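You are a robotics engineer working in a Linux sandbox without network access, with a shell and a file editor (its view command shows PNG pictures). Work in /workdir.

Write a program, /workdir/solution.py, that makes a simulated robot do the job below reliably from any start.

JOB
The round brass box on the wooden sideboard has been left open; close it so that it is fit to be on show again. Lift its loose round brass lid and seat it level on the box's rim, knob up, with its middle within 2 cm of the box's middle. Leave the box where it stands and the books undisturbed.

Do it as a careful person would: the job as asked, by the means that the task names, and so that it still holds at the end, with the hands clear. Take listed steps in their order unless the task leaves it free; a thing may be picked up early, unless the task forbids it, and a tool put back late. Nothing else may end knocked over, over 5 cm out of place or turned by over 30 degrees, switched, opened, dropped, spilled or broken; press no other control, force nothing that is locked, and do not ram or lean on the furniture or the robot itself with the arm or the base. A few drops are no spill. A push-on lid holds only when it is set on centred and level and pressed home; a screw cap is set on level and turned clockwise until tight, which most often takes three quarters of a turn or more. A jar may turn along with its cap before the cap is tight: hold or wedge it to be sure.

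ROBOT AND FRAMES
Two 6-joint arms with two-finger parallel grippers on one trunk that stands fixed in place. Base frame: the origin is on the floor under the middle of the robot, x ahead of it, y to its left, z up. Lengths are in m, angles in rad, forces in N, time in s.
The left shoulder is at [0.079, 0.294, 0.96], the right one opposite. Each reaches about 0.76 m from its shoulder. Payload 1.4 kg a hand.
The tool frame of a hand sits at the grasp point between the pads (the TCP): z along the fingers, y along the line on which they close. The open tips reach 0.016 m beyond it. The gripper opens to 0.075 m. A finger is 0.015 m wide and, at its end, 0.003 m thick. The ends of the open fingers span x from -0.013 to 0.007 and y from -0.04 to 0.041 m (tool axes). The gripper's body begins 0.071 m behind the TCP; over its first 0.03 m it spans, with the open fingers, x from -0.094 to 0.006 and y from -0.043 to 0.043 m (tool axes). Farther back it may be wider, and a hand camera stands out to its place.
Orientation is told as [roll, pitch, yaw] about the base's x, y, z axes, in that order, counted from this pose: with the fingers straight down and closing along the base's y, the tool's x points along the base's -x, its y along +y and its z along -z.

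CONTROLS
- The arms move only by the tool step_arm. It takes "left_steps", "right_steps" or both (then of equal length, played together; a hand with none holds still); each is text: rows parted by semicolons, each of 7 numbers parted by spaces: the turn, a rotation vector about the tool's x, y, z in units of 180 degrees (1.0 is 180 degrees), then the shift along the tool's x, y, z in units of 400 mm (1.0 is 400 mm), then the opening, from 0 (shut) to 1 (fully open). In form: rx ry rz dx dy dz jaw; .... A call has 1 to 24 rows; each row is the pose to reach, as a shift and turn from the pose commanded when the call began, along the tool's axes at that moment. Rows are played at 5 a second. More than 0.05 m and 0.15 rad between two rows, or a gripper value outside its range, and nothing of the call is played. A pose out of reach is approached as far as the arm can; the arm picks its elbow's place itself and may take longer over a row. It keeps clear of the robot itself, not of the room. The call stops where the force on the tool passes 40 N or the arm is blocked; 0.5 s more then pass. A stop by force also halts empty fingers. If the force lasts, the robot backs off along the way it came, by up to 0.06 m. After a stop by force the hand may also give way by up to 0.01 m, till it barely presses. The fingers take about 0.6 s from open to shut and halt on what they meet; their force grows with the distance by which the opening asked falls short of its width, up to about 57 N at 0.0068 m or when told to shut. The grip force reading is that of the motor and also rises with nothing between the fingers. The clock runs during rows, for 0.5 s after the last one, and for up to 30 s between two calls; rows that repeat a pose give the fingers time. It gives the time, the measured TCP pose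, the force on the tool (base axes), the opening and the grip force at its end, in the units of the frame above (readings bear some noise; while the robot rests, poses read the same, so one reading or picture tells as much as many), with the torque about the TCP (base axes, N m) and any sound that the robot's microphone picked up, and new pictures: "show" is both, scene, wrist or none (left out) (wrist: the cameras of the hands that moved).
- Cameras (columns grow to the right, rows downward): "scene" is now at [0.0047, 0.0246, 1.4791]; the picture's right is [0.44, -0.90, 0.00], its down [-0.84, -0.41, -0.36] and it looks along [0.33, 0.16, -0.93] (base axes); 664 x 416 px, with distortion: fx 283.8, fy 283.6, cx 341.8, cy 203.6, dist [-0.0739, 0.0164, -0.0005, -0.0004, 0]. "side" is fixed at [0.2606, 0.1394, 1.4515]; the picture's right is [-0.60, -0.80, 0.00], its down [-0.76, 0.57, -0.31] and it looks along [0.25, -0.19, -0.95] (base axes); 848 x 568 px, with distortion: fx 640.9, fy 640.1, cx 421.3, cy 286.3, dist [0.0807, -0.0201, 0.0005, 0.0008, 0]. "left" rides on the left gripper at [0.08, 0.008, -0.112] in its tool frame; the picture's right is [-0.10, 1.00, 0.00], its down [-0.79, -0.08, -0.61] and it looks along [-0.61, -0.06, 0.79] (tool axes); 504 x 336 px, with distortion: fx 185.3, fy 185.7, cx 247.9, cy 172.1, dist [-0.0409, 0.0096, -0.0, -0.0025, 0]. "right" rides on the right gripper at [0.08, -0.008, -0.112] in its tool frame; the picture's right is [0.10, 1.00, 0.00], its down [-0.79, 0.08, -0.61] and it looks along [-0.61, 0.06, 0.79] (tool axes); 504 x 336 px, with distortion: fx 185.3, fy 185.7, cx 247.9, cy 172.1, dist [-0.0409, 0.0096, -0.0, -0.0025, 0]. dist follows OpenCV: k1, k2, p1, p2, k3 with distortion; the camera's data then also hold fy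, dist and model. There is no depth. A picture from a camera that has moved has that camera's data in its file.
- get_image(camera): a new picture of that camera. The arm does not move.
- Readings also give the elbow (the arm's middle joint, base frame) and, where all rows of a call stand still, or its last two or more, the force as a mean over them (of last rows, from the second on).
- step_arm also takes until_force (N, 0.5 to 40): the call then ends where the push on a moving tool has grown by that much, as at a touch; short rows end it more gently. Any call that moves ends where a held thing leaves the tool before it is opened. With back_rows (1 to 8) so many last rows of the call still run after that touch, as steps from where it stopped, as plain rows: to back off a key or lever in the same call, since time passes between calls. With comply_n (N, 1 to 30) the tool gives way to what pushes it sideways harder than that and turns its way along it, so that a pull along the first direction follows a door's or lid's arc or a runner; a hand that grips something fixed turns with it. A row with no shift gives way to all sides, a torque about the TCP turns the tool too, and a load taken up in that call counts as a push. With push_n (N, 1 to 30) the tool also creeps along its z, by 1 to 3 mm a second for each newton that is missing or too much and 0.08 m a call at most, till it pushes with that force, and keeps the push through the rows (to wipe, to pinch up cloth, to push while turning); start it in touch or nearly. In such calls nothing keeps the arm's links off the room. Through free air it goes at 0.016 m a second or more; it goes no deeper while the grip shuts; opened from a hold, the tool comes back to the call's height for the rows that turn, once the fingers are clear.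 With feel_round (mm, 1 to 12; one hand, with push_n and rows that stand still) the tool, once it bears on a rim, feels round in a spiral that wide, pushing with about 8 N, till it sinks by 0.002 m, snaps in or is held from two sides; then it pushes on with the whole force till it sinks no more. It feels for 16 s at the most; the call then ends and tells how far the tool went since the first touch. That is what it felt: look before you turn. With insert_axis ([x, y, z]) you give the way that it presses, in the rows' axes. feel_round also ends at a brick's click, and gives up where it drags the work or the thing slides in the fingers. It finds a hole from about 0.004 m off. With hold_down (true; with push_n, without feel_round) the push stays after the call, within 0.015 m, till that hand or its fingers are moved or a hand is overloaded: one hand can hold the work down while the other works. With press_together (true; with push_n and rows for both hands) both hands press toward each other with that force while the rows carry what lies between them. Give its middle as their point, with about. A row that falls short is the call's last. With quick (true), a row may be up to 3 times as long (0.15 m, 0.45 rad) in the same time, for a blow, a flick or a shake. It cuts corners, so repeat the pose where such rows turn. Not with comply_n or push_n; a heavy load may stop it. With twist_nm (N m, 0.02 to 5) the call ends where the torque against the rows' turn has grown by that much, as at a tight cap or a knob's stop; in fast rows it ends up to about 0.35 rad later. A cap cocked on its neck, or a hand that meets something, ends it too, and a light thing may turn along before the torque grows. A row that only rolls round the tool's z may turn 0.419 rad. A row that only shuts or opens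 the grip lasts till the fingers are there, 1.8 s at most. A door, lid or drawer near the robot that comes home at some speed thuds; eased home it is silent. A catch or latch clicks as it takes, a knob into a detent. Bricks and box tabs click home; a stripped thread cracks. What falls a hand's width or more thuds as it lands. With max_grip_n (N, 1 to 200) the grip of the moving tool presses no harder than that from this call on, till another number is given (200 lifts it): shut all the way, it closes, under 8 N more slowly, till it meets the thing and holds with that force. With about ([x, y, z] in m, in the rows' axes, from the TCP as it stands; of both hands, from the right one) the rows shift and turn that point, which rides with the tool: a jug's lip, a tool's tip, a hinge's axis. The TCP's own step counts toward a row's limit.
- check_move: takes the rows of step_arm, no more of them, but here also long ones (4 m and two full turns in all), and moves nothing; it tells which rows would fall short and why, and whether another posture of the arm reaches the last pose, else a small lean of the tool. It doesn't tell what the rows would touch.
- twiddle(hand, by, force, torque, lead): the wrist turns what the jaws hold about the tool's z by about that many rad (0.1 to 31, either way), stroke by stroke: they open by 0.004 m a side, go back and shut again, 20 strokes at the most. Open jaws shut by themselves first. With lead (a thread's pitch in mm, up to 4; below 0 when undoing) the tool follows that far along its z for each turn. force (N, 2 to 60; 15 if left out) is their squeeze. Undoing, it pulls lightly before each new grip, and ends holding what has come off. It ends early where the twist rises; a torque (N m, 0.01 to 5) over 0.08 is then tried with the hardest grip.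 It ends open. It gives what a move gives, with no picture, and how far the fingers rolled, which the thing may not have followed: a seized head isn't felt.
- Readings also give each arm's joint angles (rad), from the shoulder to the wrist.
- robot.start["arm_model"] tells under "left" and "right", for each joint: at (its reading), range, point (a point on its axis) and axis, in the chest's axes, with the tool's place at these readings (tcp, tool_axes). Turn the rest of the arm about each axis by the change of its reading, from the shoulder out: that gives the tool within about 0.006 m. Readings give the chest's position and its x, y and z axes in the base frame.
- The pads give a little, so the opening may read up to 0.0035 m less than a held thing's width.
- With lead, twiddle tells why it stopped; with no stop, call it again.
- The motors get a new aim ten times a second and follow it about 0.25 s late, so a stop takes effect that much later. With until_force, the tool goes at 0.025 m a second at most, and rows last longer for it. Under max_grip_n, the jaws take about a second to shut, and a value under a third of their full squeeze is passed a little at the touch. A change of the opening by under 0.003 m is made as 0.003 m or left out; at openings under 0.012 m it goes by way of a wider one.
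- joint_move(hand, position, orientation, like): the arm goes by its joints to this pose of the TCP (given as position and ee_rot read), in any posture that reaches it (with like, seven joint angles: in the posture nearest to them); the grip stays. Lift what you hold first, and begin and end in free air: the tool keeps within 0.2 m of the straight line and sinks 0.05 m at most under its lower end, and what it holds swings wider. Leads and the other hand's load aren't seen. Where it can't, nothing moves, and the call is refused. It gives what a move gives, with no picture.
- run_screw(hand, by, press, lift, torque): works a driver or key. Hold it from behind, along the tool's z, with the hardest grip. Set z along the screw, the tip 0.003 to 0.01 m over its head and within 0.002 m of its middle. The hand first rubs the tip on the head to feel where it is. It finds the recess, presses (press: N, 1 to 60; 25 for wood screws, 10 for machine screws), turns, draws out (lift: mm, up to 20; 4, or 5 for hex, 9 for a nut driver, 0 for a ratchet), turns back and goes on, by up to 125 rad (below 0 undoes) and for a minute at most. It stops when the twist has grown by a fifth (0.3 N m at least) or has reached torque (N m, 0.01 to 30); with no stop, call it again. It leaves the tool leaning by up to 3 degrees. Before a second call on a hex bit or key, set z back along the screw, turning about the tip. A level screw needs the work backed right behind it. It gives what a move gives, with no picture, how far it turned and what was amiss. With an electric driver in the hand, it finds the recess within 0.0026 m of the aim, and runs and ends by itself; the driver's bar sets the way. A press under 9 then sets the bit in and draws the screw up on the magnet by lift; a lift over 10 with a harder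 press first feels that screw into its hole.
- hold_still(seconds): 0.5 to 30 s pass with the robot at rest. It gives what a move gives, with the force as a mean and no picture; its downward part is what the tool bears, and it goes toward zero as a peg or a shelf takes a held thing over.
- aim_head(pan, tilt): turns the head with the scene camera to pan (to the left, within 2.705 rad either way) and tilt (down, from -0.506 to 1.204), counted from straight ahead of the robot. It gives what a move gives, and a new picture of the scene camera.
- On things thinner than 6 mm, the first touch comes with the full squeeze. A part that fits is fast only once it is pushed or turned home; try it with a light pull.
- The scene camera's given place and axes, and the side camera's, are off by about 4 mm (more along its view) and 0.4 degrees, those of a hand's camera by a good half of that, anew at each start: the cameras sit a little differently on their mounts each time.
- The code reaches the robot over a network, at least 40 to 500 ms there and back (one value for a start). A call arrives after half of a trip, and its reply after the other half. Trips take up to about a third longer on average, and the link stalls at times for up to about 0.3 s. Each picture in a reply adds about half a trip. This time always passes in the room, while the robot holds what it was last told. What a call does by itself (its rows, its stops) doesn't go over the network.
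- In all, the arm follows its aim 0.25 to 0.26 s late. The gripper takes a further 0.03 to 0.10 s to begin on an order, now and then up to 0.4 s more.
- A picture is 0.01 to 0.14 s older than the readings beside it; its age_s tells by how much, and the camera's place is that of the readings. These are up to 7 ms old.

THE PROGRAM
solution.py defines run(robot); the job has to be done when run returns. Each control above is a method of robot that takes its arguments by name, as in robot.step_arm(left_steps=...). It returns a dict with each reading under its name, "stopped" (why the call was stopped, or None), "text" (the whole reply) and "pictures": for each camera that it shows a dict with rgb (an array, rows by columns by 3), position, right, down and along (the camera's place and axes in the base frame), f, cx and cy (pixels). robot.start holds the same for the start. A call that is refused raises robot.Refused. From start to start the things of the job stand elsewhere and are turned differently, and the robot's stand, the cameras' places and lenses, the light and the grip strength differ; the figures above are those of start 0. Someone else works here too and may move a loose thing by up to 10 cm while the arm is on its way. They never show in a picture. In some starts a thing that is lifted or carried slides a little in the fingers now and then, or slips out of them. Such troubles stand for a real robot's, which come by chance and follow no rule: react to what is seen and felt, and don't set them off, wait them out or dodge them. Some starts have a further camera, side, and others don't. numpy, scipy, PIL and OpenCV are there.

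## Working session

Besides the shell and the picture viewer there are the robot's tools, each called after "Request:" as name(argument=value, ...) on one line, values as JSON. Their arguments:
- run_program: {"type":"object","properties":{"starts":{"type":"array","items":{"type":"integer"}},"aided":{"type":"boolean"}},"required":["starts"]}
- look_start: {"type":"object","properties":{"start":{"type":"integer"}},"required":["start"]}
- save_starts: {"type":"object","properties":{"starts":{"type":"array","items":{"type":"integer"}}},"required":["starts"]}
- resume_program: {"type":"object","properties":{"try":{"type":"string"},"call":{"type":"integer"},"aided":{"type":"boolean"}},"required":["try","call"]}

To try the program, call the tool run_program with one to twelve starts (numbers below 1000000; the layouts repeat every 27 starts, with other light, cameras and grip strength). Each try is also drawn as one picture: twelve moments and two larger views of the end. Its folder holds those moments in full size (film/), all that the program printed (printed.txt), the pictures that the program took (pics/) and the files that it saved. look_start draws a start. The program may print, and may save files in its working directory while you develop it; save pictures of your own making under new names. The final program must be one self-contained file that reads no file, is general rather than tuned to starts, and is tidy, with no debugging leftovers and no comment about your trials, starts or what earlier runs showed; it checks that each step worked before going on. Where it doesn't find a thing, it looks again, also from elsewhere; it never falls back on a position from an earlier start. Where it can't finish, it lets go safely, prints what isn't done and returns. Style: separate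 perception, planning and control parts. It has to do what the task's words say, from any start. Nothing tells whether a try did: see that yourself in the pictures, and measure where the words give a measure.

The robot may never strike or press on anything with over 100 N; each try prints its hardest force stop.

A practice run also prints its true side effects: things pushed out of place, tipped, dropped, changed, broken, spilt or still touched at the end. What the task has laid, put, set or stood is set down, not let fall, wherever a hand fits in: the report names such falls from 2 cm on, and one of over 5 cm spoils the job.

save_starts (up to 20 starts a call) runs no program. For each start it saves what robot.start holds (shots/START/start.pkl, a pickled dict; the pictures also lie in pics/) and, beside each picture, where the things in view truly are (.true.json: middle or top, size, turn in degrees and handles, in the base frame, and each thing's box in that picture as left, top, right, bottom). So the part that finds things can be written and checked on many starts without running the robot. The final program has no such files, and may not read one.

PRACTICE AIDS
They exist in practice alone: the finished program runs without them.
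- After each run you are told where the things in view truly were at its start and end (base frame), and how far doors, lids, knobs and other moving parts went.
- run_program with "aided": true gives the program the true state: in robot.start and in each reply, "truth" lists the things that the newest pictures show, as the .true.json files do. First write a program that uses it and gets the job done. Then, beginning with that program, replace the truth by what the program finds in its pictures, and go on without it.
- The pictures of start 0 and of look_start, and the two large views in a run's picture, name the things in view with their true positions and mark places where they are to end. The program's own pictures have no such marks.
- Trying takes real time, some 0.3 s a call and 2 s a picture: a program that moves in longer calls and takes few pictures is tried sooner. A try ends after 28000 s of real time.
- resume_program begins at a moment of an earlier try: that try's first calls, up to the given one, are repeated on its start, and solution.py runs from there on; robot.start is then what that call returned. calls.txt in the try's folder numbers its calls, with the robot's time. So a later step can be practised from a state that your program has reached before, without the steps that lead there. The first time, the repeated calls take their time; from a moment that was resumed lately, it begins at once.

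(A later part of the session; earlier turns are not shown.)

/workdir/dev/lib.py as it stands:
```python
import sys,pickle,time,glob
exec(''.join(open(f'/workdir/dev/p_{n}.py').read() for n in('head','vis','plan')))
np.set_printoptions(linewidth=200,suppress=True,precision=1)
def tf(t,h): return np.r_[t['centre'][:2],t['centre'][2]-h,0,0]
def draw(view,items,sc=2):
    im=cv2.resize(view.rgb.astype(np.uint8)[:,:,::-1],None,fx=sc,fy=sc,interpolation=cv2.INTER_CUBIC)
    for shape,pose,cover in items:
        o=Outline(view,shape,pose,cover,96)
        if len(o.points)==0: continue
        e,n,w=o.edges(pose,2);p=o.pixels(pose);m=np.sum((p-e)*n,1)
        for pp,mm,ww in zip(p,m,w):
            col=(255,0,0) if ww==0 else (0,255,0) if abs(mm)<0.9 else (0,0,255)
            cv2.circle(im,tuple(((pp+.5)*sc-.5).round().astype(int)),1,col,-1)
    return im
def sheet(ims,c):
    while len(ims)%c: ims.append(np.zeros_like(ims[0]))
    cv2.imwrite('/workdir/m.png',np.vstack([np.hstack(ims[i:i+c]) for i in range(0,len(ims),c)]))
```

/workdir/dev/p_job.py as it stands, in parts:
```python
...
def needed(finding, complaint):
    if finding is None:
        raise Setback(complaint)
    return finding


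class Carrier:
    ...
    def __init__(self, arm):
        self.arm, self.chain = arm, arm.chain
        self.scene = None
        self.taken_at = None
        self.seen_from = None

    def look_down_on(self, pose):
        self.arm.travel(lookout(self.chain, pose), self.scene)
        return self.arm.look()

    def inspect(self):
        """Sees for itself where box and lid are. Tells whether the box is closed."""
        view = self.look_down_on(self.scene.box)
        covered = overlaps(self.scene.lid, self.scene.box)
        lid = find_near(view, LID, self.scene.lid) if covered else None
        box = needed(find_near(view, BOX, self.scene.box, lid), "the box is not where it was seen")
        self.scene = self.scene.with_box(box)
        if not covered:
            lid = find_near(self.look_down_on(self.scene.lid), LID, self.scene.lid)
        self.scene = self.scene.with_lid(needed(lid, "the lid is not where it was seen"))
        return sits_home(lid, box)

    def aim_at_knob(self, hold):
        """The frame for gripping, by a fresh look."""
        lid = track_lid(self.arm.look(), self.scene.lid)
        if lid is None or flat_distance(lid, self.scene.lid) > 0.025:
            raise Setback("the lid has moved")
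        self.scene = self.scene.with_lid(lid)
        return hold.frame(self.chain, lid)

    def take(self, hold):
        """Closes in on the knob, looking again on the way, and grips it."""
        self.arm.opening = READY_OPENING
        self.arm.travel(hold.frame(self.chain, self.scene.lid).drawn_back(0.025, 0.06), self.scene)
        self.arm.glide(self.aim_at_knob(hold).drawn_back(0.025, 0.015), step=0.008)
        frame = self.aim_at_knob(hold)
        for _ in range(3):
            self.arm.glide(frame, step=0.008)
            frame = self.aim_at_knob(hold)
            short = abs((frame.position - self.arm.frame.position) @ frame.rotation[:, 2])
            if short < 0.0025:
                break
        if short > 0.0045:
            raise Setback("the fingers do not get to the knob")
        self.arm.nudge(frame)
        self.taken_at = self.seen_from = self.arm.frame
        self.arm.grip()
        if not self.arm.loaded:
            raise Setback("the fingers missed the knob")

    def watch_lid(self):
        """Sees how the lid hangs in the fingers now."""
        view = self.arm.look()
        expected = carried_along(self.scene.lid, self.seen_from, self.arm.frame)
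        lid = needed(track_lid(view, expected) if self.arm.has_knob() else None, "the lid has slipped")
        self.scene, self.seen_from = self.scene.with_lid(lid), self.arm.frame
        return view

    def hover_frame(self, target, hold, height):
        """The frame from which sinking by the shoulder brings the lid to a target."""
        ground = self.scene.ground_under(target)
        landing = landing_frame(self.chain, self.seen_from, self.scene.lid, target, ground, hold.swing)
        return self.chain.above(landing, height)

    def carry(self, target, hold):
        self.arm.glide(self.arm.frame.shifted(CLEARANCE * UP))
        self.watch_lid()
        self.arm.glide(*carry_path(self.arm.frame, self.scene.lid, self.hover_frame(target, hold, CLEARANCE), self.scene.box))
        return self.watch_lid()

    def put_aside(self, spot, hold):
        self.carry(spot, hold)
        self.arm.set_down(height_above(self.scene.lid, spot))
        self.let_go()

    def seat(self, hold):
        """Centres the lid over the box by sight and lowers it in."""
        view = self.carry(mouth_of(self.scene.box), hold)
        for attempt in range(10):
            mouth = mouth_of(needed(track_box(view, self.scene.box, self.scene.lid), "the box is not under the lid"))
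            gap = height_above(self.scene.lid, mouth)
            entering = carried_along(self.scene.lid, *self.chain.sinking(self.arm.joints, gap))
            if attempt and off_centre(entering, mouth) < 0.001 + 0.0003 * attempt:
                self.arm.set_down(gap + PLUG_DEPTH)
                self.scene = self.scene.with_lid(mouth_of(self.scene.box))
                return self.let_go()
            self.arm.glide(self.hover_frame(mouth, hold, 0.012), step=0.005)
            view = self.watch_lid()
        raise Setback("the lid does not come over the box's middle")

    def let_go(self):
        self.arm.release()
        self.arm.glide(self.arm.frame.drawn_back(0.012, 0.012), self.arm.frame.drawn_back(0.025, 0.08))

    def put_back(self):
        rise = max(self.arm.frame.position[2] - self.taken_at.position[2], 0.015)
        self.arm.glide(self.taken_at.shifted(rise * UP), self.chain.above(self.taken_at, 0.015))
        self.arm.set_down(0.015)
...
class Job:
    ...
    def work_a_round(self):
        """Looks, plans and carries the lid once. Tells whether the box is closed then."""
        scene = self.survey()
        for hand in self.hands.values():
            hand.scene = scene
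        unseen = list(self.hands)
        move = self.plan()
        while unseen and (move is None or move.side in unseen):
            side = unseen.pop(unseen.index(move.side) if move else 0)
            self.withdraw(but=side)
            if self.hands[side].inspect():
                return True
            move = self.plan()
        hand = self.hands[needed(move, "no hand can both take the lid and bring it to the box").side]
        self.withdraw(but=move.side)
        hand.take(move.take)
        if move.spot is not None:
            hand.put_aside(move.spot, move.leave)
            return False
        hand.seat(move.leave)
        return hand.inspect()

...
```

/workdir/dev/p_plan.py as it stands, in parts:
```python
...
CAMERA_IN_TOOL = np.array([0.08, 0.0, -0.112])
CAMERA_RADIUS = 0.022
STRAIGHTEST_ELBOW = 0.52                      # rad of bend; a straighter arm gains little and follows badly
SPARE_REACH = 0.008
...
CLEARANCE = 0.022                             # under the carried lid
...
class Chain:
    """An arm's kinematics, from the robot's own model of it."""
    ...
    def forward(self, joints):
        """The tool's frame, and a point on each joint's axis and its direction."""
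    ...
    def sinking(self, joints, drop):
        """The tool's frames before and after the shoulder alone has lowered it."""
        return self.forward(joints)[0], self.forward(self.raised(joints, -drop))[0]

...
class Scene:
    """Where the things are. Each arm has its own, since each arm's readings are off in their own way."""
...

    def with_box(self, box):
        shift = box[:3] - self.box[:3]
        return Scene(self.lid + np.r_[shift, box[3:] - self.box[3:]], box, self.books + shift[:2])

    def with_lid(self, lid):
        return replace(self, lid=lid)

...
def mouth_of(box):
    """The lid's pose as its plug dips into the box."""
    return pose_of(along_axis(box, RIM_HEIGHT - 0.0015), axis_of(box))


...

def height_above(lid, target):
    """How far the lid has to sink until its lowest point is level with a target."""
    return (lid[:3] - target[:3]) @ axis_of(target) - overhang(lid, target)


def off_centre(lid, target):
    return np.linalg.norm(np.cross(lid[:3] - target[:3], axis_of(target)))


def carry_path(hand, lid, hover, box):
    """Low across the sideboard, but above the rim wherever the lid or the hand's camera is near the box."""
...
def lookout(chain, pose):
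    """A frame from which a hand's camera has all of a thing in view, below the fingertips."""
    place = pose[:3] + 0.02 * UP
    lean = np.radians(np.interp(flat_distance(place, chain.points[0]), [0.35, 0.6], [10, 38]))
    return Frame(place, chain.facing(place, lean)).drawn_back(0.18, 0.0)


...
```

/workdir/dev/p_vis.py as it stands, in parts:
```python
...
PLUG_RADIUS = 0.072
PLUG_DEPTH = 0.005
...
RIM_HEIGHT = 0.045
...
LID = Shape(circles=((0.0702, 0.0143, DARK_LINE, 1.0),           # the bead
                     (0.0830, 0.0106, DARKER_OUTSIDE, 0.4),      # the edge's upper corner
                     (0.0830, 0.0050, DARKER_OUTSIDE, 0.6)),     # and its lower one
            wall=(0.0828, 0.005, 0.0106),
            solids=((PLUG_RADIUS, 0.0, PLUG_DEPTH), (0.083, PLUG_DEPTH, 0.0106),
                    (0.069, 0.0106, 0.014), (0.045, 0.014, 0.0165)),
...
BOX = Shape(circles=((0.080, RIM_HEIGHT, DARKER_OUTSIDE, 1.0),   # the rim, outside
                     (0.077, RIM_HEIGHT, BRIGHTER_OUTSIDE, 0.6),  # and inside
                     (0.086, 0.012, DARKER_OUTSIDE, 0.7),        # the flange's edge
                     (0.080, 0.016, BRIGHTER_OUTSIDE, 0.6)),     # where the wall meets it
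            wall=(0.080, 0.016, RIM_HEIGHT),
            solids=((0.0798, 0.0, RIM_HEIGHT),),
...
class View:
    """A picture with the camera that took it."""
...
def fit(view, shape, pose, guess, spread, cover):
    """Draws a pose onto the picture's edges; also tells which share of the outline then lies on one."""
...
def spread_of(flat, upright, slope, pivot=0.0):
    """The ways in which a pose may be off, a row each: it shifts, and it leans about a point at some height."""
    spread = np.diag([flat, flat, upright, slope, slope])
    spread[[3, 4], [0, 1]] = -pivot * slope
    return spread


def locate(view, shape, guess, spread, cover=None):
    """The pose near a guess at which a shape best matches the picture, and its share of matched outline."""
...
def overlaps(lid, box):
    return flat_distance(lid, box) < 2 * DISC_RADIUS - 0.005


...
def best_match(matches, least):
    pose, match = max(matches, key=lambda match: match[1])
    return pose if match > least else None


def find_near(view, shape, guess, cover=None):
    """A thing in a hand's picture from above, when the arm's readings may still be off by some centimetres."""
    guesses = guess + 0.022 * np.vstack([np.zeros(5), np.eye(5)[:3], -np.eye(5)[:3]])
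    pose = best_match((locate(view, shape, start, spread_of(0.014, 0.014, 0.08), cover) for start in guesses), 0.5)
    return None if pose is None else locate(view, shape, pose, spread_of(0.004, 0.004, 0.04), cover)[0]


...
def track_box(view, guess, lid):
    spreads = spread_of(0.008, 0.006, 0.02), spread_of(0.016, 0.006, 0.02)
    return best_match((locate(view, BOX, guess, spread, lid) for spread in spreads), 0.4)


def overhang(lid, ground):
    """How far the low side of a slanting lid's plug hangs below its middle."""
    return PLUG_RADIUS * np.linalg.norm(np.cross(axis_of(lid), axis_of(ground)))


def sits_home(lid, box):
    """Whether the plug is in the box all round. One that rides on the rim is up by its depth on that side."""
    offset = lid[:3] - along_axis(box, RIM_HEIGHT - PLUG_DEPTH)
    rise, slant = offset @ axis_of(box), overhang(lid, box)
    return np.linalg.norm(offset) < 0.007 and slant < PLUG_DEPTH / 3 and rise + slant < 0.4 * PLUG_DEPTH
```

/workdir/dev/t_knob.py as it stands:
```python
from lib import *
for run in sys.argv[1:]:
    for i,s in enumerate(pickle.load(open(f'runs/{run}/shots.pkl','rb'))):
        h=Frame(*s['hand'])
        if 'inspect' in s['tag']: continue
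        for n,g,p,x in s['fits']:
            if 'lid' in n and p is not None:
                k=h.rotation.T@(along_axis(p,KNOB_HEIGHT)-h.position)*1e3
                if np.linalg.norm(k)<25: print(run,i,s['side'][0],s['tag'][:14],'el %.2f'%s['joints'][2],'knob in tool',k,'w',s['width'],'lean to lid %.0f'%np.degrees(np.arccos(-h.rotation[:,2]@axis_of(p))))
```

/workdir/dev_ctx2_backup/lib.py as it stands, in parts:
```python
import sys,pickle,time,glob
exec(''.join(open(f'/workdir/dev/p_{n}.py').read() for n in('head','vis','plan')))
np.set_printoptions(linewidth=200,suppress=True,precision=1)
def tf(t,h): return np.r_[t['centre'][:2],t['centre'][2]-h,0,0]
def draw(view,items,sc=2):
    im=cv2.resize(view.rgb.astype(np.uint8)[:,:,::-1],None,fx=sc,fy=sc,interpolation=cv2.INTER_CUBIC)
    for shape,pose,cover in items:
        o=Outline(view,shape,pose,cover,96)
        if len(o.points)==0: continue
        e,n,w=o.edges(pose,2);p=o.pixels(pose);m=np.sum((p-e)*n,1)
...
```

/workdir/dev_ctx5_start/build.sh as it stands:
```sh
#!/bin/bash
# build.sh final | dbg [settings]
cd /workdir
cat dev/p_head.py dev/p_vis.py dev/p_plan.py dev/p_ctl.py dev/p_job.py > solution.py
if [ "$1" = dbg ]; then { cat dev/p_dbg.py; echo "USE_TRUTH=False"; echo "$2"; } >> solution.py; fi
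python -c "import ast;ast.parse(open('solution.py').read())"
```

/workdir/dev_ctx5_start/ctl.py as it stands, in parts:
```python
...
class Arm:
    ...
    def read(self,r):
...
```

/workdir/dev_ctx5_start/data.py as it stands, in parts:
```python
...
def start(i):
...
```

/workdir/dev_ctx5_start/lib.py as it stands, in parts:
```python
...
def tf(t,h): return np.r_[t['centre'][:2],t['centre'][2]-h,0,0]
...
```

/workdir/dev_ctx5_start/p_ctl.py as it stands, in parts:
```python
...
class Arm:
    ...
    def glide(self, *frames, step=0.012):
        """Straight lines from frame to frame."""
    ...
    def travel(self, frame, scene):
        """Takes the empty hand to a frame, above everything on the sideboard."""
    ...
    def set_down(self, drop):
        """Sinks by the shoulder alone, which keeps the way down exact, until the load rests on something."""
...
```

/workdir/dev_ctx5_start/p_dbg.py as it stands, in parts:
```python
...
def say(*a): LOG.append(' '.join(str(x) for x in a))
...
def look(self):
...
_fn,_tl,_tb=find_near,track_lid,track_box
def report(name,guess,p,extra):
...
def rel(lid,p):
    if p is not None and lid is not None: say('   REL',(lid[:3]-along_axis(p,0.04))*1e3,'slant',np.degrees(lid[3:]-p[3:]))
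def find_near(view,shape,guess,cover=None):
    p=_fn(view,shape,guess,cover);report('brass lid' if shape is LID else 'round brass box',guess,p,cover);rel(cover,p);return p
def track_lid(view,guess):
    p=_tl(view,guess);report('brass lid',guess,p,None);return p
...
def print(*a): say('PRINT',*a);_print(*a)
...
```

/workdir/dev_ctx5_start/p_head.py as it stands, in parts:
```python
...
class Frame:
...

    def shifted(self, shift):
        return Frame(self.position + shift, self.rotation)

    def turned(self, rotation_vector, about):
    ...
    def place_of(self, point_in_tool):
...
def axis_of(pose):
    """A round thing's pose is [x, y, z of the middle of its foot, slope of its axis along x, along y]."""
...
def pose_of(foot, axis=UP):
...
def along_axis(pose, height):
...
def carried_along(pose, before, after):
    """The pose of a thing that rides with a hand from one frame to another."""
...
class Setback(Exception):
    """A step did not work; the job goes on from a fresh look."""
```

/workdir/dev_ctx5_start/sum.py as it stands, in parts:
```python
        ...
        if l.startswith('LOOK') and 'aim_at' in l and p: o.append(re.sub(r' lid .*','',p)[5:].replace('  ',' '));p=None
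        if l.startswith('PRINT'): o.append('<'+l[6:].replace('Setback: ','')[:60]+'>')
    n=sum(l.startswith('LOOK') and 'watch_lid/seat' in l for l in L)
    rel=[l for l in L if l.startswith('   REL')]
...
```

```bash
cd /workdir; cat > dev/t_home.py <<'E'
from lib import *
def gap(lid,box):
    off=lid[:3]-along_axis(box,RIM_HEIGHT-PLUG_DEPTH);a=axis_of(box)
    return off@a*1e3,overhang(lid,box)*1e3,np.linalg.norm(np.cross(off,a))*1e3
rng=np.random.default_rng(0)
for d in sorted(glob.glob('runs/*/shots.pkl')):
    if int(d[5:8])<int(sys.argv[1]): continue
    S=pickle.load(open(d,'rb'))
    for i,s in enumerate(S):
        if not isinstance(s,dict) or 'inspect' not in s.get('tag','') or not s.get('lid'): continue
        t=tf(s['lid'],.0205)-tf(s['box'],.0225)
        if np.hypot(*t[:2])>0.05 or len(s['fits'])<2: continue
        v=View(s['pic']);gl=s['fits'][0][1];gb=s['fits'][1][1]
        lid=find_near(v,LID,gl);out=[]
        for k in range(4):
            g=gb+np.r_[(lid-gl)[:3],0,0]
            if k: g=np.r_[along_axis(lid,-0.04)+rng.normal(0,0.004,3),0,0]
            box=find_near(v,BOX,g,lid)
            out.append('none' if box is None else str(np.array(gap(lid,box)))+'%.2f'%fit(v,BOX,box,box,spread_of(.004,.004,.04),lid)[1]+'-Y'[int(sits_home(lid,box))])
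        print(d[5:-10],i,'true',t[:3]*1e3-[0,0,40],*out)
E
python dev/t_home.py 13
```

```text
013_start0 7 true [-3.  0.  0.] [-1.   0.2  2.3]0.94Y [-1.   0.3  2.3]0.94Y [-1.5  0.4  2.2]0.95Y [-1.3  0.3  2.2]0.95Y
013_start21 14 true [-1.  0.  0.] [-1.2  0.1  0.4]0.90Y [-1.5  0.4  0.5]0.90Y [-1.8  0.6  0.6]0.90Y [-1.5  0.4  0.5]0.90Y
014_start5 27 true [ 2. -2.  0.] [-2.5  0.2  4.5]0.63Y [-2.5  0.2  4.5]0.63Y [-2.3  0.1  4.4]0.63Y [-2.7  0.5  4.5]0.63Y
014_start9 15 true [0. 0. 0.] [-1.6  0.3  2.4]0.86Y [-1.3  0.7  2.4]0.86Y [-1.2  0.7  2.3]0.86Y [-1.3  0.6  2.3]0.86Y
021_start11 16 true [1. 1. 0.] [-1.   0.3  2.1]0.86Y [-0.9  0.2  2.1]0.86Y [-1.   0.2  2.1]0.86Y [-0.9  0.3  2.1]0.86Y
021_start19 21 true [2. 1. 0.] [-0.6  0.1  3.2]0.82Y [-6.3  3.5  8. ]0.61- [-0.7  0.1  3.2]0.82Y [-1.1  0.3  3.3]0.82Y
021_start25 20 true [ 0. -1.  0.] [0.  0.9 1. ]0.95Y [-0.1  0.8  1. ]0.95Y [0.1 1.  1. ]0.95Y [-0.2  0.7  1. ]0.95Y
021_start6 17 true [-3. -1.  0.] [-0.9  0.3  1.8]0.90Y [-1.2  0.   1.7]0.90Y [-1.3  0.   1.7]0.90Y [-1.3  0.   1.7]0.90Y
022_start33 16 true [2. 2. 3.] [2.  2.6 4.3]0.61- [1.3 2.  4.7]0.61- [1.3 2.  4.7]0.61- [1.4 2.  4.7]0.61-
022_start46 15 true [ 0. -1.  0.] [-1.6  0.1  2.1]0.80Y [-1.6  0.   2.1]0.81Y [-1.8  0.2  2.2]0.80Y [-2.   0.3  2.2]0.81Y
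022_start52 18 true [ 0. -1.  0.] [0.9 1.6 0.8]0.95- [1.  1.8 0.8]0.95- [0.4 1.4 0.8]0.95Y [1.1 1.9 0.9]0.95-
022_start79 8 true [3. 1. 0.] [-0.2  0.9  3.4]0.79Y [0.6 1.7 3.1]0.78- [2.5 3.3 2.3]0.77- [0.7 1.8 3.1]0.79-
024_start33 0 true [2. 2. 3.] [1.6 2.  4.1]0.65- [1.3 1.8 4.2]0.65- [1.5 2.  4.1]0.65- [1.2 1.8 4.2]0.65-
024_start33 4 true [3. 1. 0.] [-1.2  0.4  4.3]0.62Y [-1.7  0.7  4.4]0.62Y [-1.3  0.4  4.3]0.62Y [-1.   0.2  4.2]0.63Y
024_start33 8 true [3. 1. 0.] [-1.8  1.1  4.6]0.75Y [-2.1  1.3  4.7]0.75Y [-1.8  1.1  4.6]0.75Y [-2.1  1.4  4.7]0.75Y
```

```bash
cd /workdir; cat > dev/t_home2.py <<'E'
from lib import *
def gap(lid,box):
    off=lid[:3]-along_axis(box,RIM_HEIGHT-PLUG_DEPTH);a=axis_of(box)
    return np.array([off@a*1e3,overhang(lid,box)*1e3,np.linalg.norm(np.cross(off,a))*1e3])
for d in sorted(glob.glob('runs/*/shots.pkl')):
    if int(d[5:8]) not in (13,14,21,22) and int(d[5:8])<25: continue
    S=pickle.load(open(d,'rb'));mem={}
    for i,s in enumerate(S):
        if not isinstance(s,dict) or 'inspect' not in s.get('tag','') or not s.get('lid') or not s['fits']: continue
        v=View(s['pic'])
        if len(s['fits'])==1 and 'box' in s['fits'][0][0]: mem[s['side']]=(v,s['fits'][0][1]);continue
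        t=tf(s['lid'],.0205)-tf(s['box'],.0225)
        if np.hypot(*t[:2])>0.05 or len(s['fits'])<2 or s['side'] not in mem: continue
        m=find_near(mem[s['side']][0],BOX,mem[s['side']][1]);lid=find_near(v,LID,s['fits'][0][1])
        out=[gap(lid,m)]
        for sp in (spread_of(.008,.002,.006),spread_of(.008,.003,.015),spread_of(.008,.006,.02)):
            b,q=locate(v,BOX,m,sp,lid);out+=[gap(lid,b),'%.2f'%q]
        print(d[5:-10],i,'true',t[:3]*1e3-[0,0,40],*out)
E
python dev/t_home2.py
```

```text
013_start0 7 true [-3.  0.  0.] [0.6 0.4 1.8] [-0.2  0.5  2.6] 0.94 [-0.4  0.5  2.5] 0.94 [-0.6  0.4  2.4] 0.94
013_start21 14 true [-1.  0.  0.] [0.1 0.3 2.1] [-0.5  0.3  0.4] 0.90 [-0.6  0.3  0.3] 0.90 [-0.8  0.2  0.4] 0.90
014_start5 27 true [ 2. -2.  0.] [-1.2  0.6  5.9] [-1.8  0.5  4.1] 0.67 [-1.9  0.4  4.3] 0.64 [-2.1  0.3  4.4] 0.64
014_start9 15 true [0. 0. 0.] [-0.1  0.5  3.2] [-0.9  0.5  2. ] 0.86 [-1.1  0.6  2.2] 0.86 [-1.4  0.5  2.4] 0.86
021_start11 16 true [1. 1. 0.] [0.8 0.7 2.6] [-0.   0.7  1.7] 0.86 [-0.3  0.6  1.8] 0.86 [-0.6  0.5  2. ] 0.86
021_start19 21 true [2. 1. 0.] [-0.1  0.3  3.6] [-0.4  0.3  3.1] 0.82 [-0.5  0.3  3.2] 0.82 [-0.6  0.2  3.2] 0.82
021_start25 20 true [ 0. -1.  0.] [-0.6  0.2  5. ] [-0.6  0.3  1.1] 0.95 [-0.6  0.3  1.1] 0.95 [-0.7  0.3  1.1] 0.95
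021_start6 17 true [-3. -1.  0.] [-1.9  0.2  4.5] [-1.3  0.1  1.6] 0.90 [-1.2  0.1  1.7] 0.90 [-1.1  0.1  1.8] 0.90
022_start33 16 true [2. 2. 3.] [1.4 2.6 6.2] [1.7 2.6 4.7] 0.60 [1.7 2.5 4.6] 0.61 [1.7 2.4 4.6] 0.60
022_start46 15 true [ 0. -1.  0.] [-1.1  0.1  2.2] [-1.5  0.1  2. ] 0.82 [-1.6  0.   2.1] 0.81 [-1.7  0.1  2.1] 0.80
022_start52 18 true [ 0. -1.  0.] [-2.   0.6  7.3] [-1.2  0.6  1. ] 0.94 [-1.   0.6  0.9] 0.95 [-0.8  0.6  0.9] 0.95
022_start79 8 true [3. 1. 0.] [-0.3  0.5  8.1] [-0.2  0.5  3.3] 0.86 [-0.4  0.5  3.4] 0.84 [-6.5  2.4  7.1] 0.57
```

```bash
cd /workdir; python - <<'E'
def sub(f,a,b):
    s=open(f).read();assert s.count(a)==1,(f,a,s.count(a));open(f,'w').write(s.replace(a,b))
V,P,J,D='dev/p_vis.py','dev/p_plan.py','dev/p_job.py','dev/p_dbg.py'
sub(V,'''def find_near(view, shape, guess, cover=None):''','''def find_near(view, shape, guess):''')
sub(V,"spread_of(0.014, 0.014, 0.08), cover) for start","spread_of(0.014, 0.014, 0.08)) for start")
sub(V,"spread_of(0.004, 0.004, 0.04), cover)[0]\n",'''spread_of(0.004, 0.004, 0.04))[0]


def find_under(view, box, lid):
    """The box under its lid. Little of it shows, so its height and lean are kept about as they were seen before."""
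    return best_match([locate(view, BOX, box, spread_of(0.008, 0.002, 0.006), lid)], 0.45)
''')
s=open(V).read();s=s[:s.index('def overhang')]+'''def seat_of(box, depth=PLUG_DEPTH):
    """The pose of a level lid with its plug so deep in the box."""
    return pose_of(along_axis(box, RIM_HEIGHT - depth), axis_of(box))


def overhang(lid, ground):
    """How far the low side of a slanting lid's plug hangs below its middle."""
    return PLUG_RADIUS * np.linalg.norm(np.cross(axis_of(lid), axis_of(ground)))


def heights_above(lid, target):
    """How far the lowest and the highest point of the plug's edge are above a target."""
    middle = (lid[:3] - target[:3]) @ axis_of(target)
    return middle - overhang(lid, target), middle + overhang(lid, target)


def off_centre(lid, target):
    return np.linalg.norm(np.cross(lid[:3] - target[:3], axis_of(target)))


def drops_in(lid, box):
    """Whether a lid that has touched down is in the box, or is in with one side and will follow with the other."""
    low, high = heights_above(lid, seat_of(box))
    return low < 0.55 * PLUG_DEPTH and (high < 0.55 * PLUG_DEPTH or off_centre(lid, box) < 0.003)


def sits_home(lid, box):
    """Whether the plug is in the box all round. One that rides on the rim is up by its depth on that side."""
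    low, high = heights_above(lid, seat_of(box))
    return off_centre(lid, box) < 0.007 and high < 0.4 * PLUG_DEPTH and high - low < 0.7 * PLUG_DEPTH
''';open(V,'w').write(s)
sub(P,'''def height_above(lid, target):
    """How far the lid has to sink until its lowest point is level with a target."""
    return (lid[:3] - target[:3]) @ axis_of(target) - overhang(lid, target)


def off_centre(lid, target):
    return np.linalg.norm(np.cross(lid[:3] - target[:3], axis_of(target)))


''','')
sub(P,"    return pose_of(along_axis(box, RIM_HEIGHT - 0.0015), axis_of(box))","    return seat_of(box, 0.0015)")
sub(P,"STRAIGHTEST_ELBOW = 0.52","STRAIGHTEST_ELBOW = 0.56")
sub(P,'''    def with_box(self, box):
        shift = box[:3] - self.box[:3]
        return Scene(self.lid + np.r_[shift, box[3:] - self.box[3:]], box, self.books + shift[:2])
''','''    def shifted(self, shift):
        return Scene(self.lid + shift, self.box + shift, self.books + shift[:2])
''')
s=open(J).read()
a=s.index("        self.scene = None\n");b=s.index("    def aim_at_knob")
s=s[:a]+'''        self.scene = None
        self.bias = np.zeros(5)    # by how much this hand sees things elsewhere than the head does
        self.taken_at = None
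        self.seen_from = None

    def adopt(self, scene):
        self.scene = scene.shifted(self.bias)

    def correct(self, shift):
        self.scene, self.bias = self.scene.shifted(shift), self.bias + shift

    def look_down_on(self, pose):
        self.arm.travel(lookout(self.chain, pose), self.scene)
        return self.arm.look()

    def inspect(self):
        """Sees for itself where box and lid are. Tells whether the box is closed."""
        view = self.look_down_on(self.scene.box)
        if overlaps(self.scene.lid, self.scene.box):
            lid = needed(find_near(view, LID, self.scene.lid), "the lid is not on the box")
            if not self.bias.any():
                self.correct(lid - self.scene.lid)
            box = needed(find_under(view, self.scene.box, lid), "the box is not under the lid")
        else:
            box = needed(find_near(view, BOX, self.scene.box), "the box is not where it was seen")
            self.correct(box - self.scene.box)
            view = self.look_down_on(self.scene.lid)
            lid = needed(find_near(view, LID, self.scene.lid), "the lid is not where it was seen")
        self.scene = Scene(lid, box, self.scene.books)
        return sits_home(lid, box)

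'''+s[b:]
open(J,'w').write(s)
sub(J,'''        for _ in range(3):
            self.arm.glide(frame, step=0.008)
            frame = self.aim_at_knob(hold)
            short = abs((frame.position - self.arm.frame.position) @ frame.rotation[:, 2])
            if short < 0.0025:
                break
        if short > 0.0045:
            raise Setback("the fingers do not get to the knob")
''','''        for leeway in (0.0025, 0.003, 0.004, 0.0045):
            self.arm.glide(frame, step=0.008)
            frame = self.aim_at_knob(hold)
            gap = (frame.position - self.arm.frame.position) @ frame.rotation
            if abs(gap[2]) < leeway and np.linalg.norm(gap[:2]) < 0.006:
                break
        else:
            raise Setback("the fingers do not get to the knob")
''')
s=open(J).read()
a=s.index("    def put_aside");b=s.index("    def let_go")
s=s[:a]+'''    def put_aside(self, spot, hold):
        self.carry(spot, hold)
        self.arm.set_down(min(heights_above(self.scene.lid, spot)))
        self.let_go()

    def watch_box(self):
        """Sees the lid in the fingers and the box under it, in one picture."""
        view = self.watch_lid()
        return needed(track_box(view, self.scene.box, self.scene.lid), "the box is not under the lid")

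    def seat(self, hold):
        """Centres the lid over the box by sight, lowers it, and lets go if it has gone in."""
        self.carry(mouth_of(self.scene.box), hold)
        for attempt in range(10):
            mouth = mouth_of(self.watch_box())
            gap = min(heights_above(self.scene.lid, mouth))
            entering = carried_along(self.scene.lid, *self.chain.sinking(self.arm.joints, gap))
            if attempt and off_centre(entering, mouth) < 0.001 + 0.0003 * attempt:
                self.arm.set_down(gap + PLUG_DEPTH)
                box = self.watch_box()
                if drops_in(self.scene.lid, box):
                    self.scene = self.scene.with_lid(seat_of(self.scene.box))
                    return self.let_go()
            self.arm.glide(self.hover_frame(mouth, hold, 0.012), step=0.005)
        raise Setback("the lid does not go into the box")

'''+s[b:]
open(J,'w').write(s)
sub(J,'''        self.arm.glide(*carry_path(self.arm.frame, self.scene.lid, self.hover_frame(target, hold, CLEARANCE), self.scene.box))
        return self.watch_lid()
''','''        hover = self.hover_frame(target, hold, CLEARANCE)
        self.arm.glide(*carry_path(self.arm.frame, self.scene.lid, hover, self.scene.box))
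''')
sub(J,'''        self.carry(spot, hold)
''','''        self.carry(spot, hold)
        self.watch_lid()
''')
sub(J,"            hand.scene = scene\n","            hand.adopt(scene)\n")
sub(D,'''def find_near(view,shape,guess,cover=None):
    p=_fn(view,shape,guess,cover);report('brass lid' if shape is LID else 'round brass box',guess,p,cover);rel(cover,p);return p
''','''def find_near(view,shape,guess):
    p=_fn(view,shape,guess);report('brass lid' if shape is LID else 'round brass box',guess,p,None);return p
_fu=find_under
def find_under(view,guess,lid):
    p=_fu(view,guess,lid);report('round brass box',guess,p,lid);rel(lid,p);return p
_di=drops_in
def drops_in(lid,box):
    r=_di(lid,box);say('TOUCH',r,np.array([*heights_above(lid,seat_of(box)),off_centre(lid,box)])*1e3);return r
''')
sub('dev/sum.py',"'watch_lid/seat' in l","'watch_box' in l")
sub('dev/sum.py',"        if l.startswith('PRINT')","        if l.startswith('TOUCH'): o.append(re.sub(' +',' ',l))\n        if l.startswith('PRINT')")
E
dev/build.sh dbg "MOST_ROUNDS=4
_init=Job.__init__
def init(s,r):
    _init(s,r);s.box=np.array([.7102,-.0698,.5601,0,0]);s.hands['right'].bias=np.array([-.0046,-.0172,-.0152,.056,.031])
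Job.__init__=init"
```

```text
(no output)
```

Request:
resume_program(try="022_start33", call=62, aided=true)

```text
start 33: the program ran to its end; ended at 153 s after 28 calls; force stops 0; side effects: none; picture: runs/025_start33/film.png
truly, at the start (base frame, m): brass lid middle [0.649, 0.155, 0.58], turned -137.0 degrees; round brass box middle [0.711, -0.078, 0.582], turned 131.0 degrees; Paper book middle [0.315, 0.385, 0.626], turned -48.0 degrees; Quiet Rooms book middle [0.351, 0.378, 0.601], turned -39.0 degrees; Ferns book middle [0.312, 0.409, 0.651], turned -43.0 degrees; Stone book middle [0.365, 0.378, 0.574], turned -45.0 degrees; far top sideboard drawer middle [0.437, 0.284, 0.426], slid to 0.0 (shut 0.0, open 0.3)
truly, at the end (base frame, m): brass lid middle [0.713, -0.076, 0.62], turned -154.0 degrees; round brass box middle [0.711, -0.078, 0.582], turned 131.0 degrees; Ferns book middle [0.312, 0.409, 0.651], turned -43.0 degrees; Paper book middle [0.315, 0.385, 0.626], turned -48.0 degrees; Quiet Rooms book middle [0.351, 0.378, 0.601], turned -39.0 degrees; Stone book middle [0.365, 0.378, 0.574], turned -45.0 degrees
truly, parts that move: far top sideboard drawer slides from 0 (shut) to 300 (open) mm: 0 at the start, 0 to 0 on the way, 0 at the end; near top sideboard drawer slides from 0 (shut) to 300 (open) mm: 0 at the start, 0 to 0 on the way, 0 at the end; near middle sideboard drawer slides from 0 (shut) to 300 (open) mm: 0 at the start, 0 to 0 on the way, 0 at the end
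Setback: the fingers do not get to the knob.
The box is closed.
```

```bash
cd /workdir; python dev/lg.py 025_start33 m; python dev/t_knob.py 025_start33
```

```text
SURVEY lid [709.9 -67.3 605 ] [-0.2 -1.3] box [710.2 -69.8 560.1] true lid [713 -76 602.5] 2
PLAN right take 64/0/0 leave 64/0/0 lid [705.3 -84.5 589.8] box [705.6 -87 544.9]
    r t119 n26 [0.7 0.7 -0.8] dq [497 892 -726 -829 -7 -5] eq [0 4 -3 -2 -5 -7] el 1.36 w 0.075
    r t120 n3 [-0.1 -0.3 -1.4] dq [0 -4 4 1 5 7] eq [-1 4 -2 -1 0 3] el 1.36 w 0.075
#0 inspect L38.0/1.36 T[2 2 3] t2 | lid m0.81 s[1.7 0.6] dg[6.3 4.3 -4.4] e[-1.4 -4.2 -17 ] | box m0.64 s[3.2 1.8] dg[0 2.8 -0.7] e[-5.4 -6.2 -15.3] REL [3.8 2.8 1.3] slant [-1.5 -1.2]
PLAN right take 64/0/2 leave 64/0/0 lid [711.6 -80.2 585.5] box [705.6 -84.2 544.2]
    r t124 n9 [-2 -0.1 -2.2] dq [7 257 -179 -501 0 -3] eq [1 -1 1 12 3 2] el 1.18 w 0.0529
#1 aim_at_knob/take L61.5/1.18 T[2 2 3] t2 | lid m0.78 s[1.4 -0.2] dg[3.3 6.1 0.8]
    r t127 n6 [0.2 0.8 -0 ] dq [3 170 -159 -34 -10 7] eq [1 1 0 -2 -2 0] el 1.02 w 0.0529
#2 aim_at_knob/take L62.9/1.02 T[2 2 3] t2 | lid m0.63 s[1.9 -0.2] dg[1.3 0.4 0.9]
    r t129 n5 [5.5 -0.4 7.9] dq [-1 246 -450 214 0 2] eq [-1 4 -32 13 0 3] el 0.54 w 0.0529
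#3 aim_at_knob/take L63.2/0.54 T[2 2 3] t2 | lid m0.54 s[4.3 0.5] dg[-0.5 -1.5 -6.5]
    r t131 n2 [-1.7 -1 -3.5] dq [-2 -5 19 40 -1 -2] eq [0 5 5 -9 3 -3] el 0.56 w 0.0529
#4 aim_at_knob/take L60.0/0.56 T[2 2 0] t0 | lid m0.66 s[3.8 1.2] dg[5.5 0.5 3.2]
    r t133 n2 [-3.1 1.7 -6.5] dq [2 -11 -5 9 6 -8] eq [2 13 -8 5 -3 1] el 0.55 w 0.0529
#5 aim_at_knob/take L59.9/0.55 T[2 2 0] t0 | lid m0.71 s[3.2 1.2] dg[0.7 2.5 1.2]
    r t134 n2 [-1.4 0.2 -2 ] dq [2 -12 8 -16 5 -3] eq [1 -1 9 -5 2 -2] el 0.57 w 0.0529
#6 aim_at_knob/take L60.8/0.57 T[2 2 0] t0 | lid m0.78 s[2.9 1.1] dg[-0.7 0.6 0.5]
PRINT Setback: the fingers do not get to the knob.
    r t137 n4 [-6.4 -0.1 -8.9] dq [0 -341 369 -28 1 0] eq [0 1 24 -5 -1 0] el 0.96 w 0.0529
SURVEY lid [708 -67.4 604.3] [1.4 -0.4] box [710.2 -69.8 560.1] true lid [713 -76 599.5] 0
PLAN right take 64/0/0 leave 64/0/0 lid [703.4 -84.6 589.1] box [705.6 -87 544.9]
    r t148 n26 [-2.2 0.7 -1.4] dq [497 890 -725 -834 -10 -3] eq [0 -1 7 0 -5 -7] el 1.37 w 0.0529
    r t150 n3 [1 -0.1 0.7] dq [0 1 -6 0 5 7] eq [0 0 -1 -4 2 2] el 1.36 w 0.0529
#7 inspect L38.3/1.36 T[2 2 0] t0 | lid m0.78 s[3 1.8] dg[7.5 4.6 -6.4] e[-2.1 -4 -16.8] | box m0.64 s[3.2 1.8] dg[-0.5 3.3 -0.6] e[-5.9 -5.7 -15.2] REL [3.5 2.5 -1.6] slant [-0.2 -0 ]
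    r t152 n1 [0.6 -0.1 0.1] dq [0 -1 2 -1 0 0] eq [0 1 -2 -1 0 0] el 1.36 w 0.0529
PRINT The box is closed.

025_start33 3 r aim_at_knob/ta el 0.54 knob in tool [12.2 -1.  11.1] w 0.0529 lean to lid 67
025_start33 4 r aim_at_knob/ta el 0.56 knob in tool [-12.8   0.1  16.9] w 0.0529 lean to lid 64
025_start33 5 r aim_at_knob/ta el 0.55 knob in tool [-12.6   1.   16.8] w 0.0529 lean to lid 63
025_start33 6 r aim_at_knob/ta el 0.57 knob in tool [-7.3  0.5 16.9] w 0.0529 lean to lid 64
```

```bash
cd /workdir; cat > dev/t_j.py <<'E'
from lib import *
for run in sys.argv[1:]:
    for i,s in enumerate(pickle.load(open(f'runs/{run}/shots.pkl','rb'))):
        if s['joints'][2]>0.7 or not s['lid']: continue
        e=[(n[-3:],(p[:3]-tf(s['lid'] if 'lid' in n else s['box'],.0205 if 'lid' in n else .0225)[:3])*1e3) for n,g,p,x in s['fits'] if p is not None][-1:]
        print(run,i,s['side'][0],(s['joints']*1e3).astype(int),s['hand'][0]*1e3,*e[0] if e else '')
E
python dev/t_j.py 022_start33 024_start33 025_start33 021_start6 021_start25 022_start52 022_start79 020_start25 020_start6; ls runs/025_start33/film
```

```text
022_start33 13 r [ 321 1742  466  -44 1580  -12] [713.  -85.5 646.8] box [ -3.4  -2.4 -24.2]
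022_start33 14 r [ 325 1751  550 -202 1569    0] [711.6 -79.8 634.8] box [  6.5   5.1 -14.8]
022_start33 15 r [ 330 1766  527 -271 1562    3] [721.4 -72.2 647.7] box [  6.6   5.  -14.3]
024_start33 3 r [ 330 1803  492 -213 1562   16] [710.9 -74.7 626.7] lid [ -2.2   1.2 -26.2]
024_start33 7 r [ 328 1833  483 -276 1567    3] [713.1 -77.  621.4] lid [ -5.5   0.6 -29.3]
025_start33 3 r [ 328 1789  541 -291 1562   14] [713.8 -75.5 629.8] lid [  2.7   1.  -21.9]
025_start33 4 r [ 326 1789  565 -260 1564    9] [703.5 -80.6 614.5] lid [  8.2   1.5 -15.6]
025_start33 5 r [ 330 1791  552 -246 1567    2] [704.3 -79.1 615.8] lid [  8.9   3.9 -14.5]
025_start33 6 r [ 333 1778  569 -267 1574   -3] [705.7 -77.3 620.6] lid [  8.2   4.5 -14. ]
021_start6 0 l [ 522 1456  572  442 1574    0] [618.3 -19.9 720.1] box [-2.5 -3.2 -3.7]
021_start6 13 r [ 323 1710  572 -155 1580  -10] [712.  -83.9 644.7] box [  6.    0.8 -18.7]
021_start6 14 r [ 326 1766  552 -295 1569    3] [719.3 -75.9 641.4] box [  7.4   5.4 -19.5]
021_start6 15 r [ 330 1785  529 -321 1567    3] [722.1 -72.8 643.2] box [  7.9   6.5 -19.8]
021_start6 16 r [ 330 1845  431 -234 1567    3] [716.4 -74.3 627.9] box [  0.6   4.  -30.3]
021_start25 17 r [ 417 1696  567 -316 1611  -30] [717.4 -17.4 686.6] box [11.4 11.  21.1]
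021_start25 18 r [ 417 1714  552 -286 1602  -17] [712.3 -18.  675.6] box [11.2 11.7 20.7]
021_start25 19 r [ 421 1716  552 -278 1597  -21] [709.7 -15.5 672.9] box [10.2 13.9 20.9]
022_start52 15 r [ 419 1695  548 -253 1609  -33] [713.8 -17.3 683.2] box [15.2 14.2 25.1]
022_start52 16 r [ 419 1721  517 -262 1606  -28] [715.4 -16.  681.4] box [14.2 14.4 22.2]
022_start52 17 r [ 417 1731  529 -271 1595  -28] [711.  -17.4 670.5] box [13.  14.4 22.5]
022_start79 6 r [ 422 1698  550 -229 1614  -38] [709.3 -18.  676.3] box [13.7 13.3 24.9]
022_start79 7 r [ 421 1710  532 -267 1602  -23] [714.8 -14.6 683.4] box [11.4 12.6 19.2]
00_106s.png
01_110s.png
02_110s.png
03_118s.png
04_124s.png
05_131s.png
06_131s.png
07_138s.png
08_139s.png
09_147s.png
10_147s.png
11_153s.pngTraceback (most recent call last):
  File "/workdir/dev/t_j.py", line 3, in <module>
    for i,s in enumerate(pickle.load(open(f'runs/{run}/shots.pkl','rb'))):
                                     ~~~~^^^^^^^^^^^^^^^^^^^^^^^^^^^^^^
FileNotFoundError: [Errno 2] No such file or directory: 'runs/020_start25/shots.pkl'
```

View /workdir/runs/025_start33/film.png

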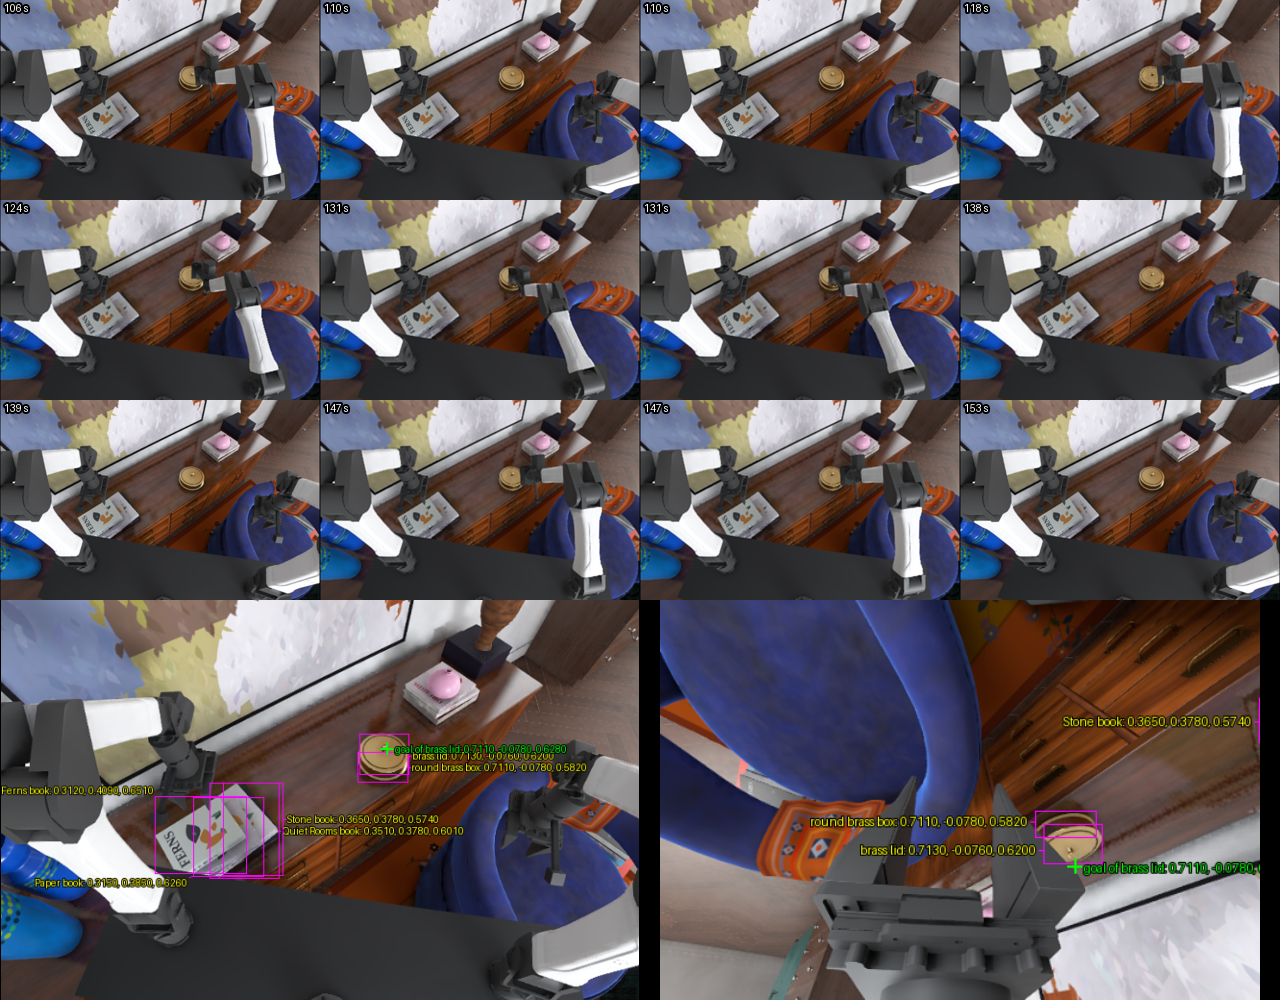

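View /workdir/runs/025_start33/film/05_131s.png

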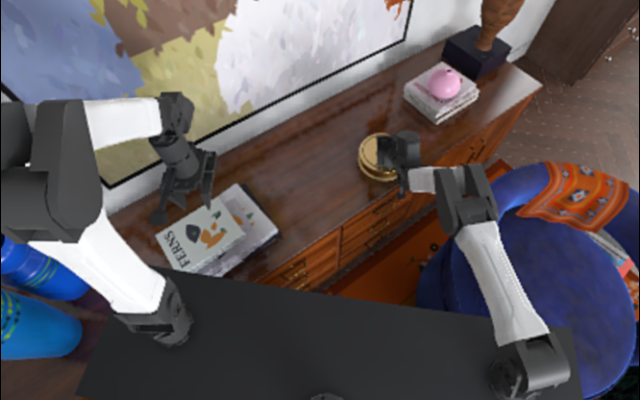

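```bash
cd /workdir; cat > dev/t_links.py <<'E'
from lib import *
for run in sys.argv[1:]:
    st=int(run.split('start')[1]);start=pickle.load(open(f'shots/{st if st<40 else st%27}/start.pkl','rb'))
    ch={s:Chain(start,s) for s in('left','right')}
    for i,s in enumerate(pickle.load(open(f'runs/{run}/shots.pkl','rb'))):
        if s['joints'][2]>0.7 or not s['lid'] or s['side']=='left': continue
        e=[(n[-3:],(p[:3]-tf(s['lid'] if 'lid' in n else s['box'],.0205 if 'lid' in n else .0225)[:3])*1e3) for n,g,p,x in s['fits'] if p is not None][-1:]
        t,P,A=ch[s['side']].forward(s['joints'])
        print(run,i,'elbow',(P[2]*1e3).astype(int),'w1',(P[3]*1e3).astype(int),'w2',(P[4]*1e3).astype(int),'cam',(t.place_of(CAMERA_IN_TOOL)*1e3).astype(int),*e[0] if e else '')
E
python dev/t_links.py 022_start33 024_start33 025_start33 021_start6 021_start25 022_start52; ls shots/6/pics shots/33/pics shots/25/pics
```

```text
022_start33 13 elbow [ 325 -211  914] w1 [ 546 -138  817] w2 [ 625 -111  808] cam [ 582 -128  642] box [ -3.4  -2.4 -24.2]
022_start33 14 elbow [ 325 -210  912] w1 [ 535 -139  793] w2 [ 615 -112  790] cam [ 581 -124  622] box [  6.5   5.1 -14.8]
022_start33 15 elbow [ 323 -209  908] w1 [ 535 -137  791] w2 [ 614 -110  794] cam [ 593 -116  624] box [  6.6   5.  -14.3]
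024_start33 3 elbow [ 321 -210  899] w1 [ 533 -137  781] w2 [ 612 -110  779] cam [ 580 -119  610] lid [ -2.2   1.2 -26.2]
024_start33 7 elbow [ 320 -211  891] w1 [ 529 -140  769] w2 [ 608 -113  771] cam [ 584 -121  600] lid [ -5.5   0.6 -29.3]
025_start33 3 elbow [ 322 -210  902] w1 [ 530 -139  777] w2 [ 609 -113  779] cam [ 584 -119  609] lid [  2.7   1.  -21.9]
025_start33 4 elbow [ 323 -211  902] w1 [ 527 -141  772] w2 [ 607 -115  769] cam [ 573 -124  600] lid [  8.2   1.5 -15.6]
025_start33 5 elbow [ 322 -210  902] w1 [ 528 -139  774] w2 [ 607 -112  771] cam [ 574 -123  602] lid [  8.9   3.9 -14.5]
025_start33 6 elbow [ 323 -209  905] w1 [ 527 -138  776] w2 [ 607 -110  775] cam [ 576 -121  605] lid [  8.2   4.5 -14. ]
021_start6 13 elbow [ 326 -210  923] w1 [ 539 -139  808] w2 [ 619 -112  803] cam [ 581 -127  635] box [  6.    0.8 -18.7]
021_start6 14 elbow [ 324 -210  908] w1 [ 533 -139  786] w2 [ 612 -113  789] cam [ 590 -119  618] box [  7.4   5.4 -19.5]
021_start6 15 elbow [ 322 -209  903] w1 [ 531 -138  782] w2 [ 611 -111  787] cam [ 594 -116  616] box [  7.9   6.5 -19.8]
021_start6 16 elbow [ 319 -211  888] w1 [ 532 -138  775] w2 [ 611 -110  776] cam [ 587 -118  606] box [  0.6   4.  -30.3]
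021_start25 17 elbow [ 317 -185  926] w1 [524 -93 816] w2 [601 -60 826] cam [594 -69 654] box [11.4 11.  21.1]
021_start25 18 elbow [ 316 -186  922] w1 [524 -94 811] w2 [600 -60 818] cam [588 -70 646] box [11.2 11.7 20.7]
021_start25 19 elbow [ 316 -185  921] w1 [523 -92 810] w2 [599 -58 816] cam [585 -69 644] box [10.2 13.9 20.9]
022_start52 15 elbow [ 317 -185  927] w1 [526 -92 821] w2 [602 -58 827] cam [589 -70 656] box [15.2 14.2 25.1]
022_start52 16 elbow [ 316 -185  920] w1 [526 -92 815] w2 [602 -58 823] cam [591 -69 651] box [14.2 14.4 22.2]
022_start52 17 elbow [ 316 -186  917] w1 [524 -94 808] w2 [600 -60 814] cam [587 -71 642] box [13.  14.4 22.5]
shots/25/pics:
000_left.json
000_left.png
000_left.true.json
000_right.json
000_right.png
000_right.true.json
000_scene.json
000_scene.png
000_scene.true.json
000_side.json
000_side.png
000_side.true.json

shots/33/pics:
000_left.json
000_left.png
000_left.true.json
000_right.json
000_right.png
000_right.true.json
000_scene.json
000_scene.png
000_scene.true.json
000_side.json
000_side.png
000_side.true.json

shots/6/pics:
000_left.json
000_left.png
000_left.true.json
000_right.json
000_right.png
000_right.true.json
000_scene.json
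000_scene.png
000_scene.true.json
000_side.json
000_side.png
000_side.true.json
```

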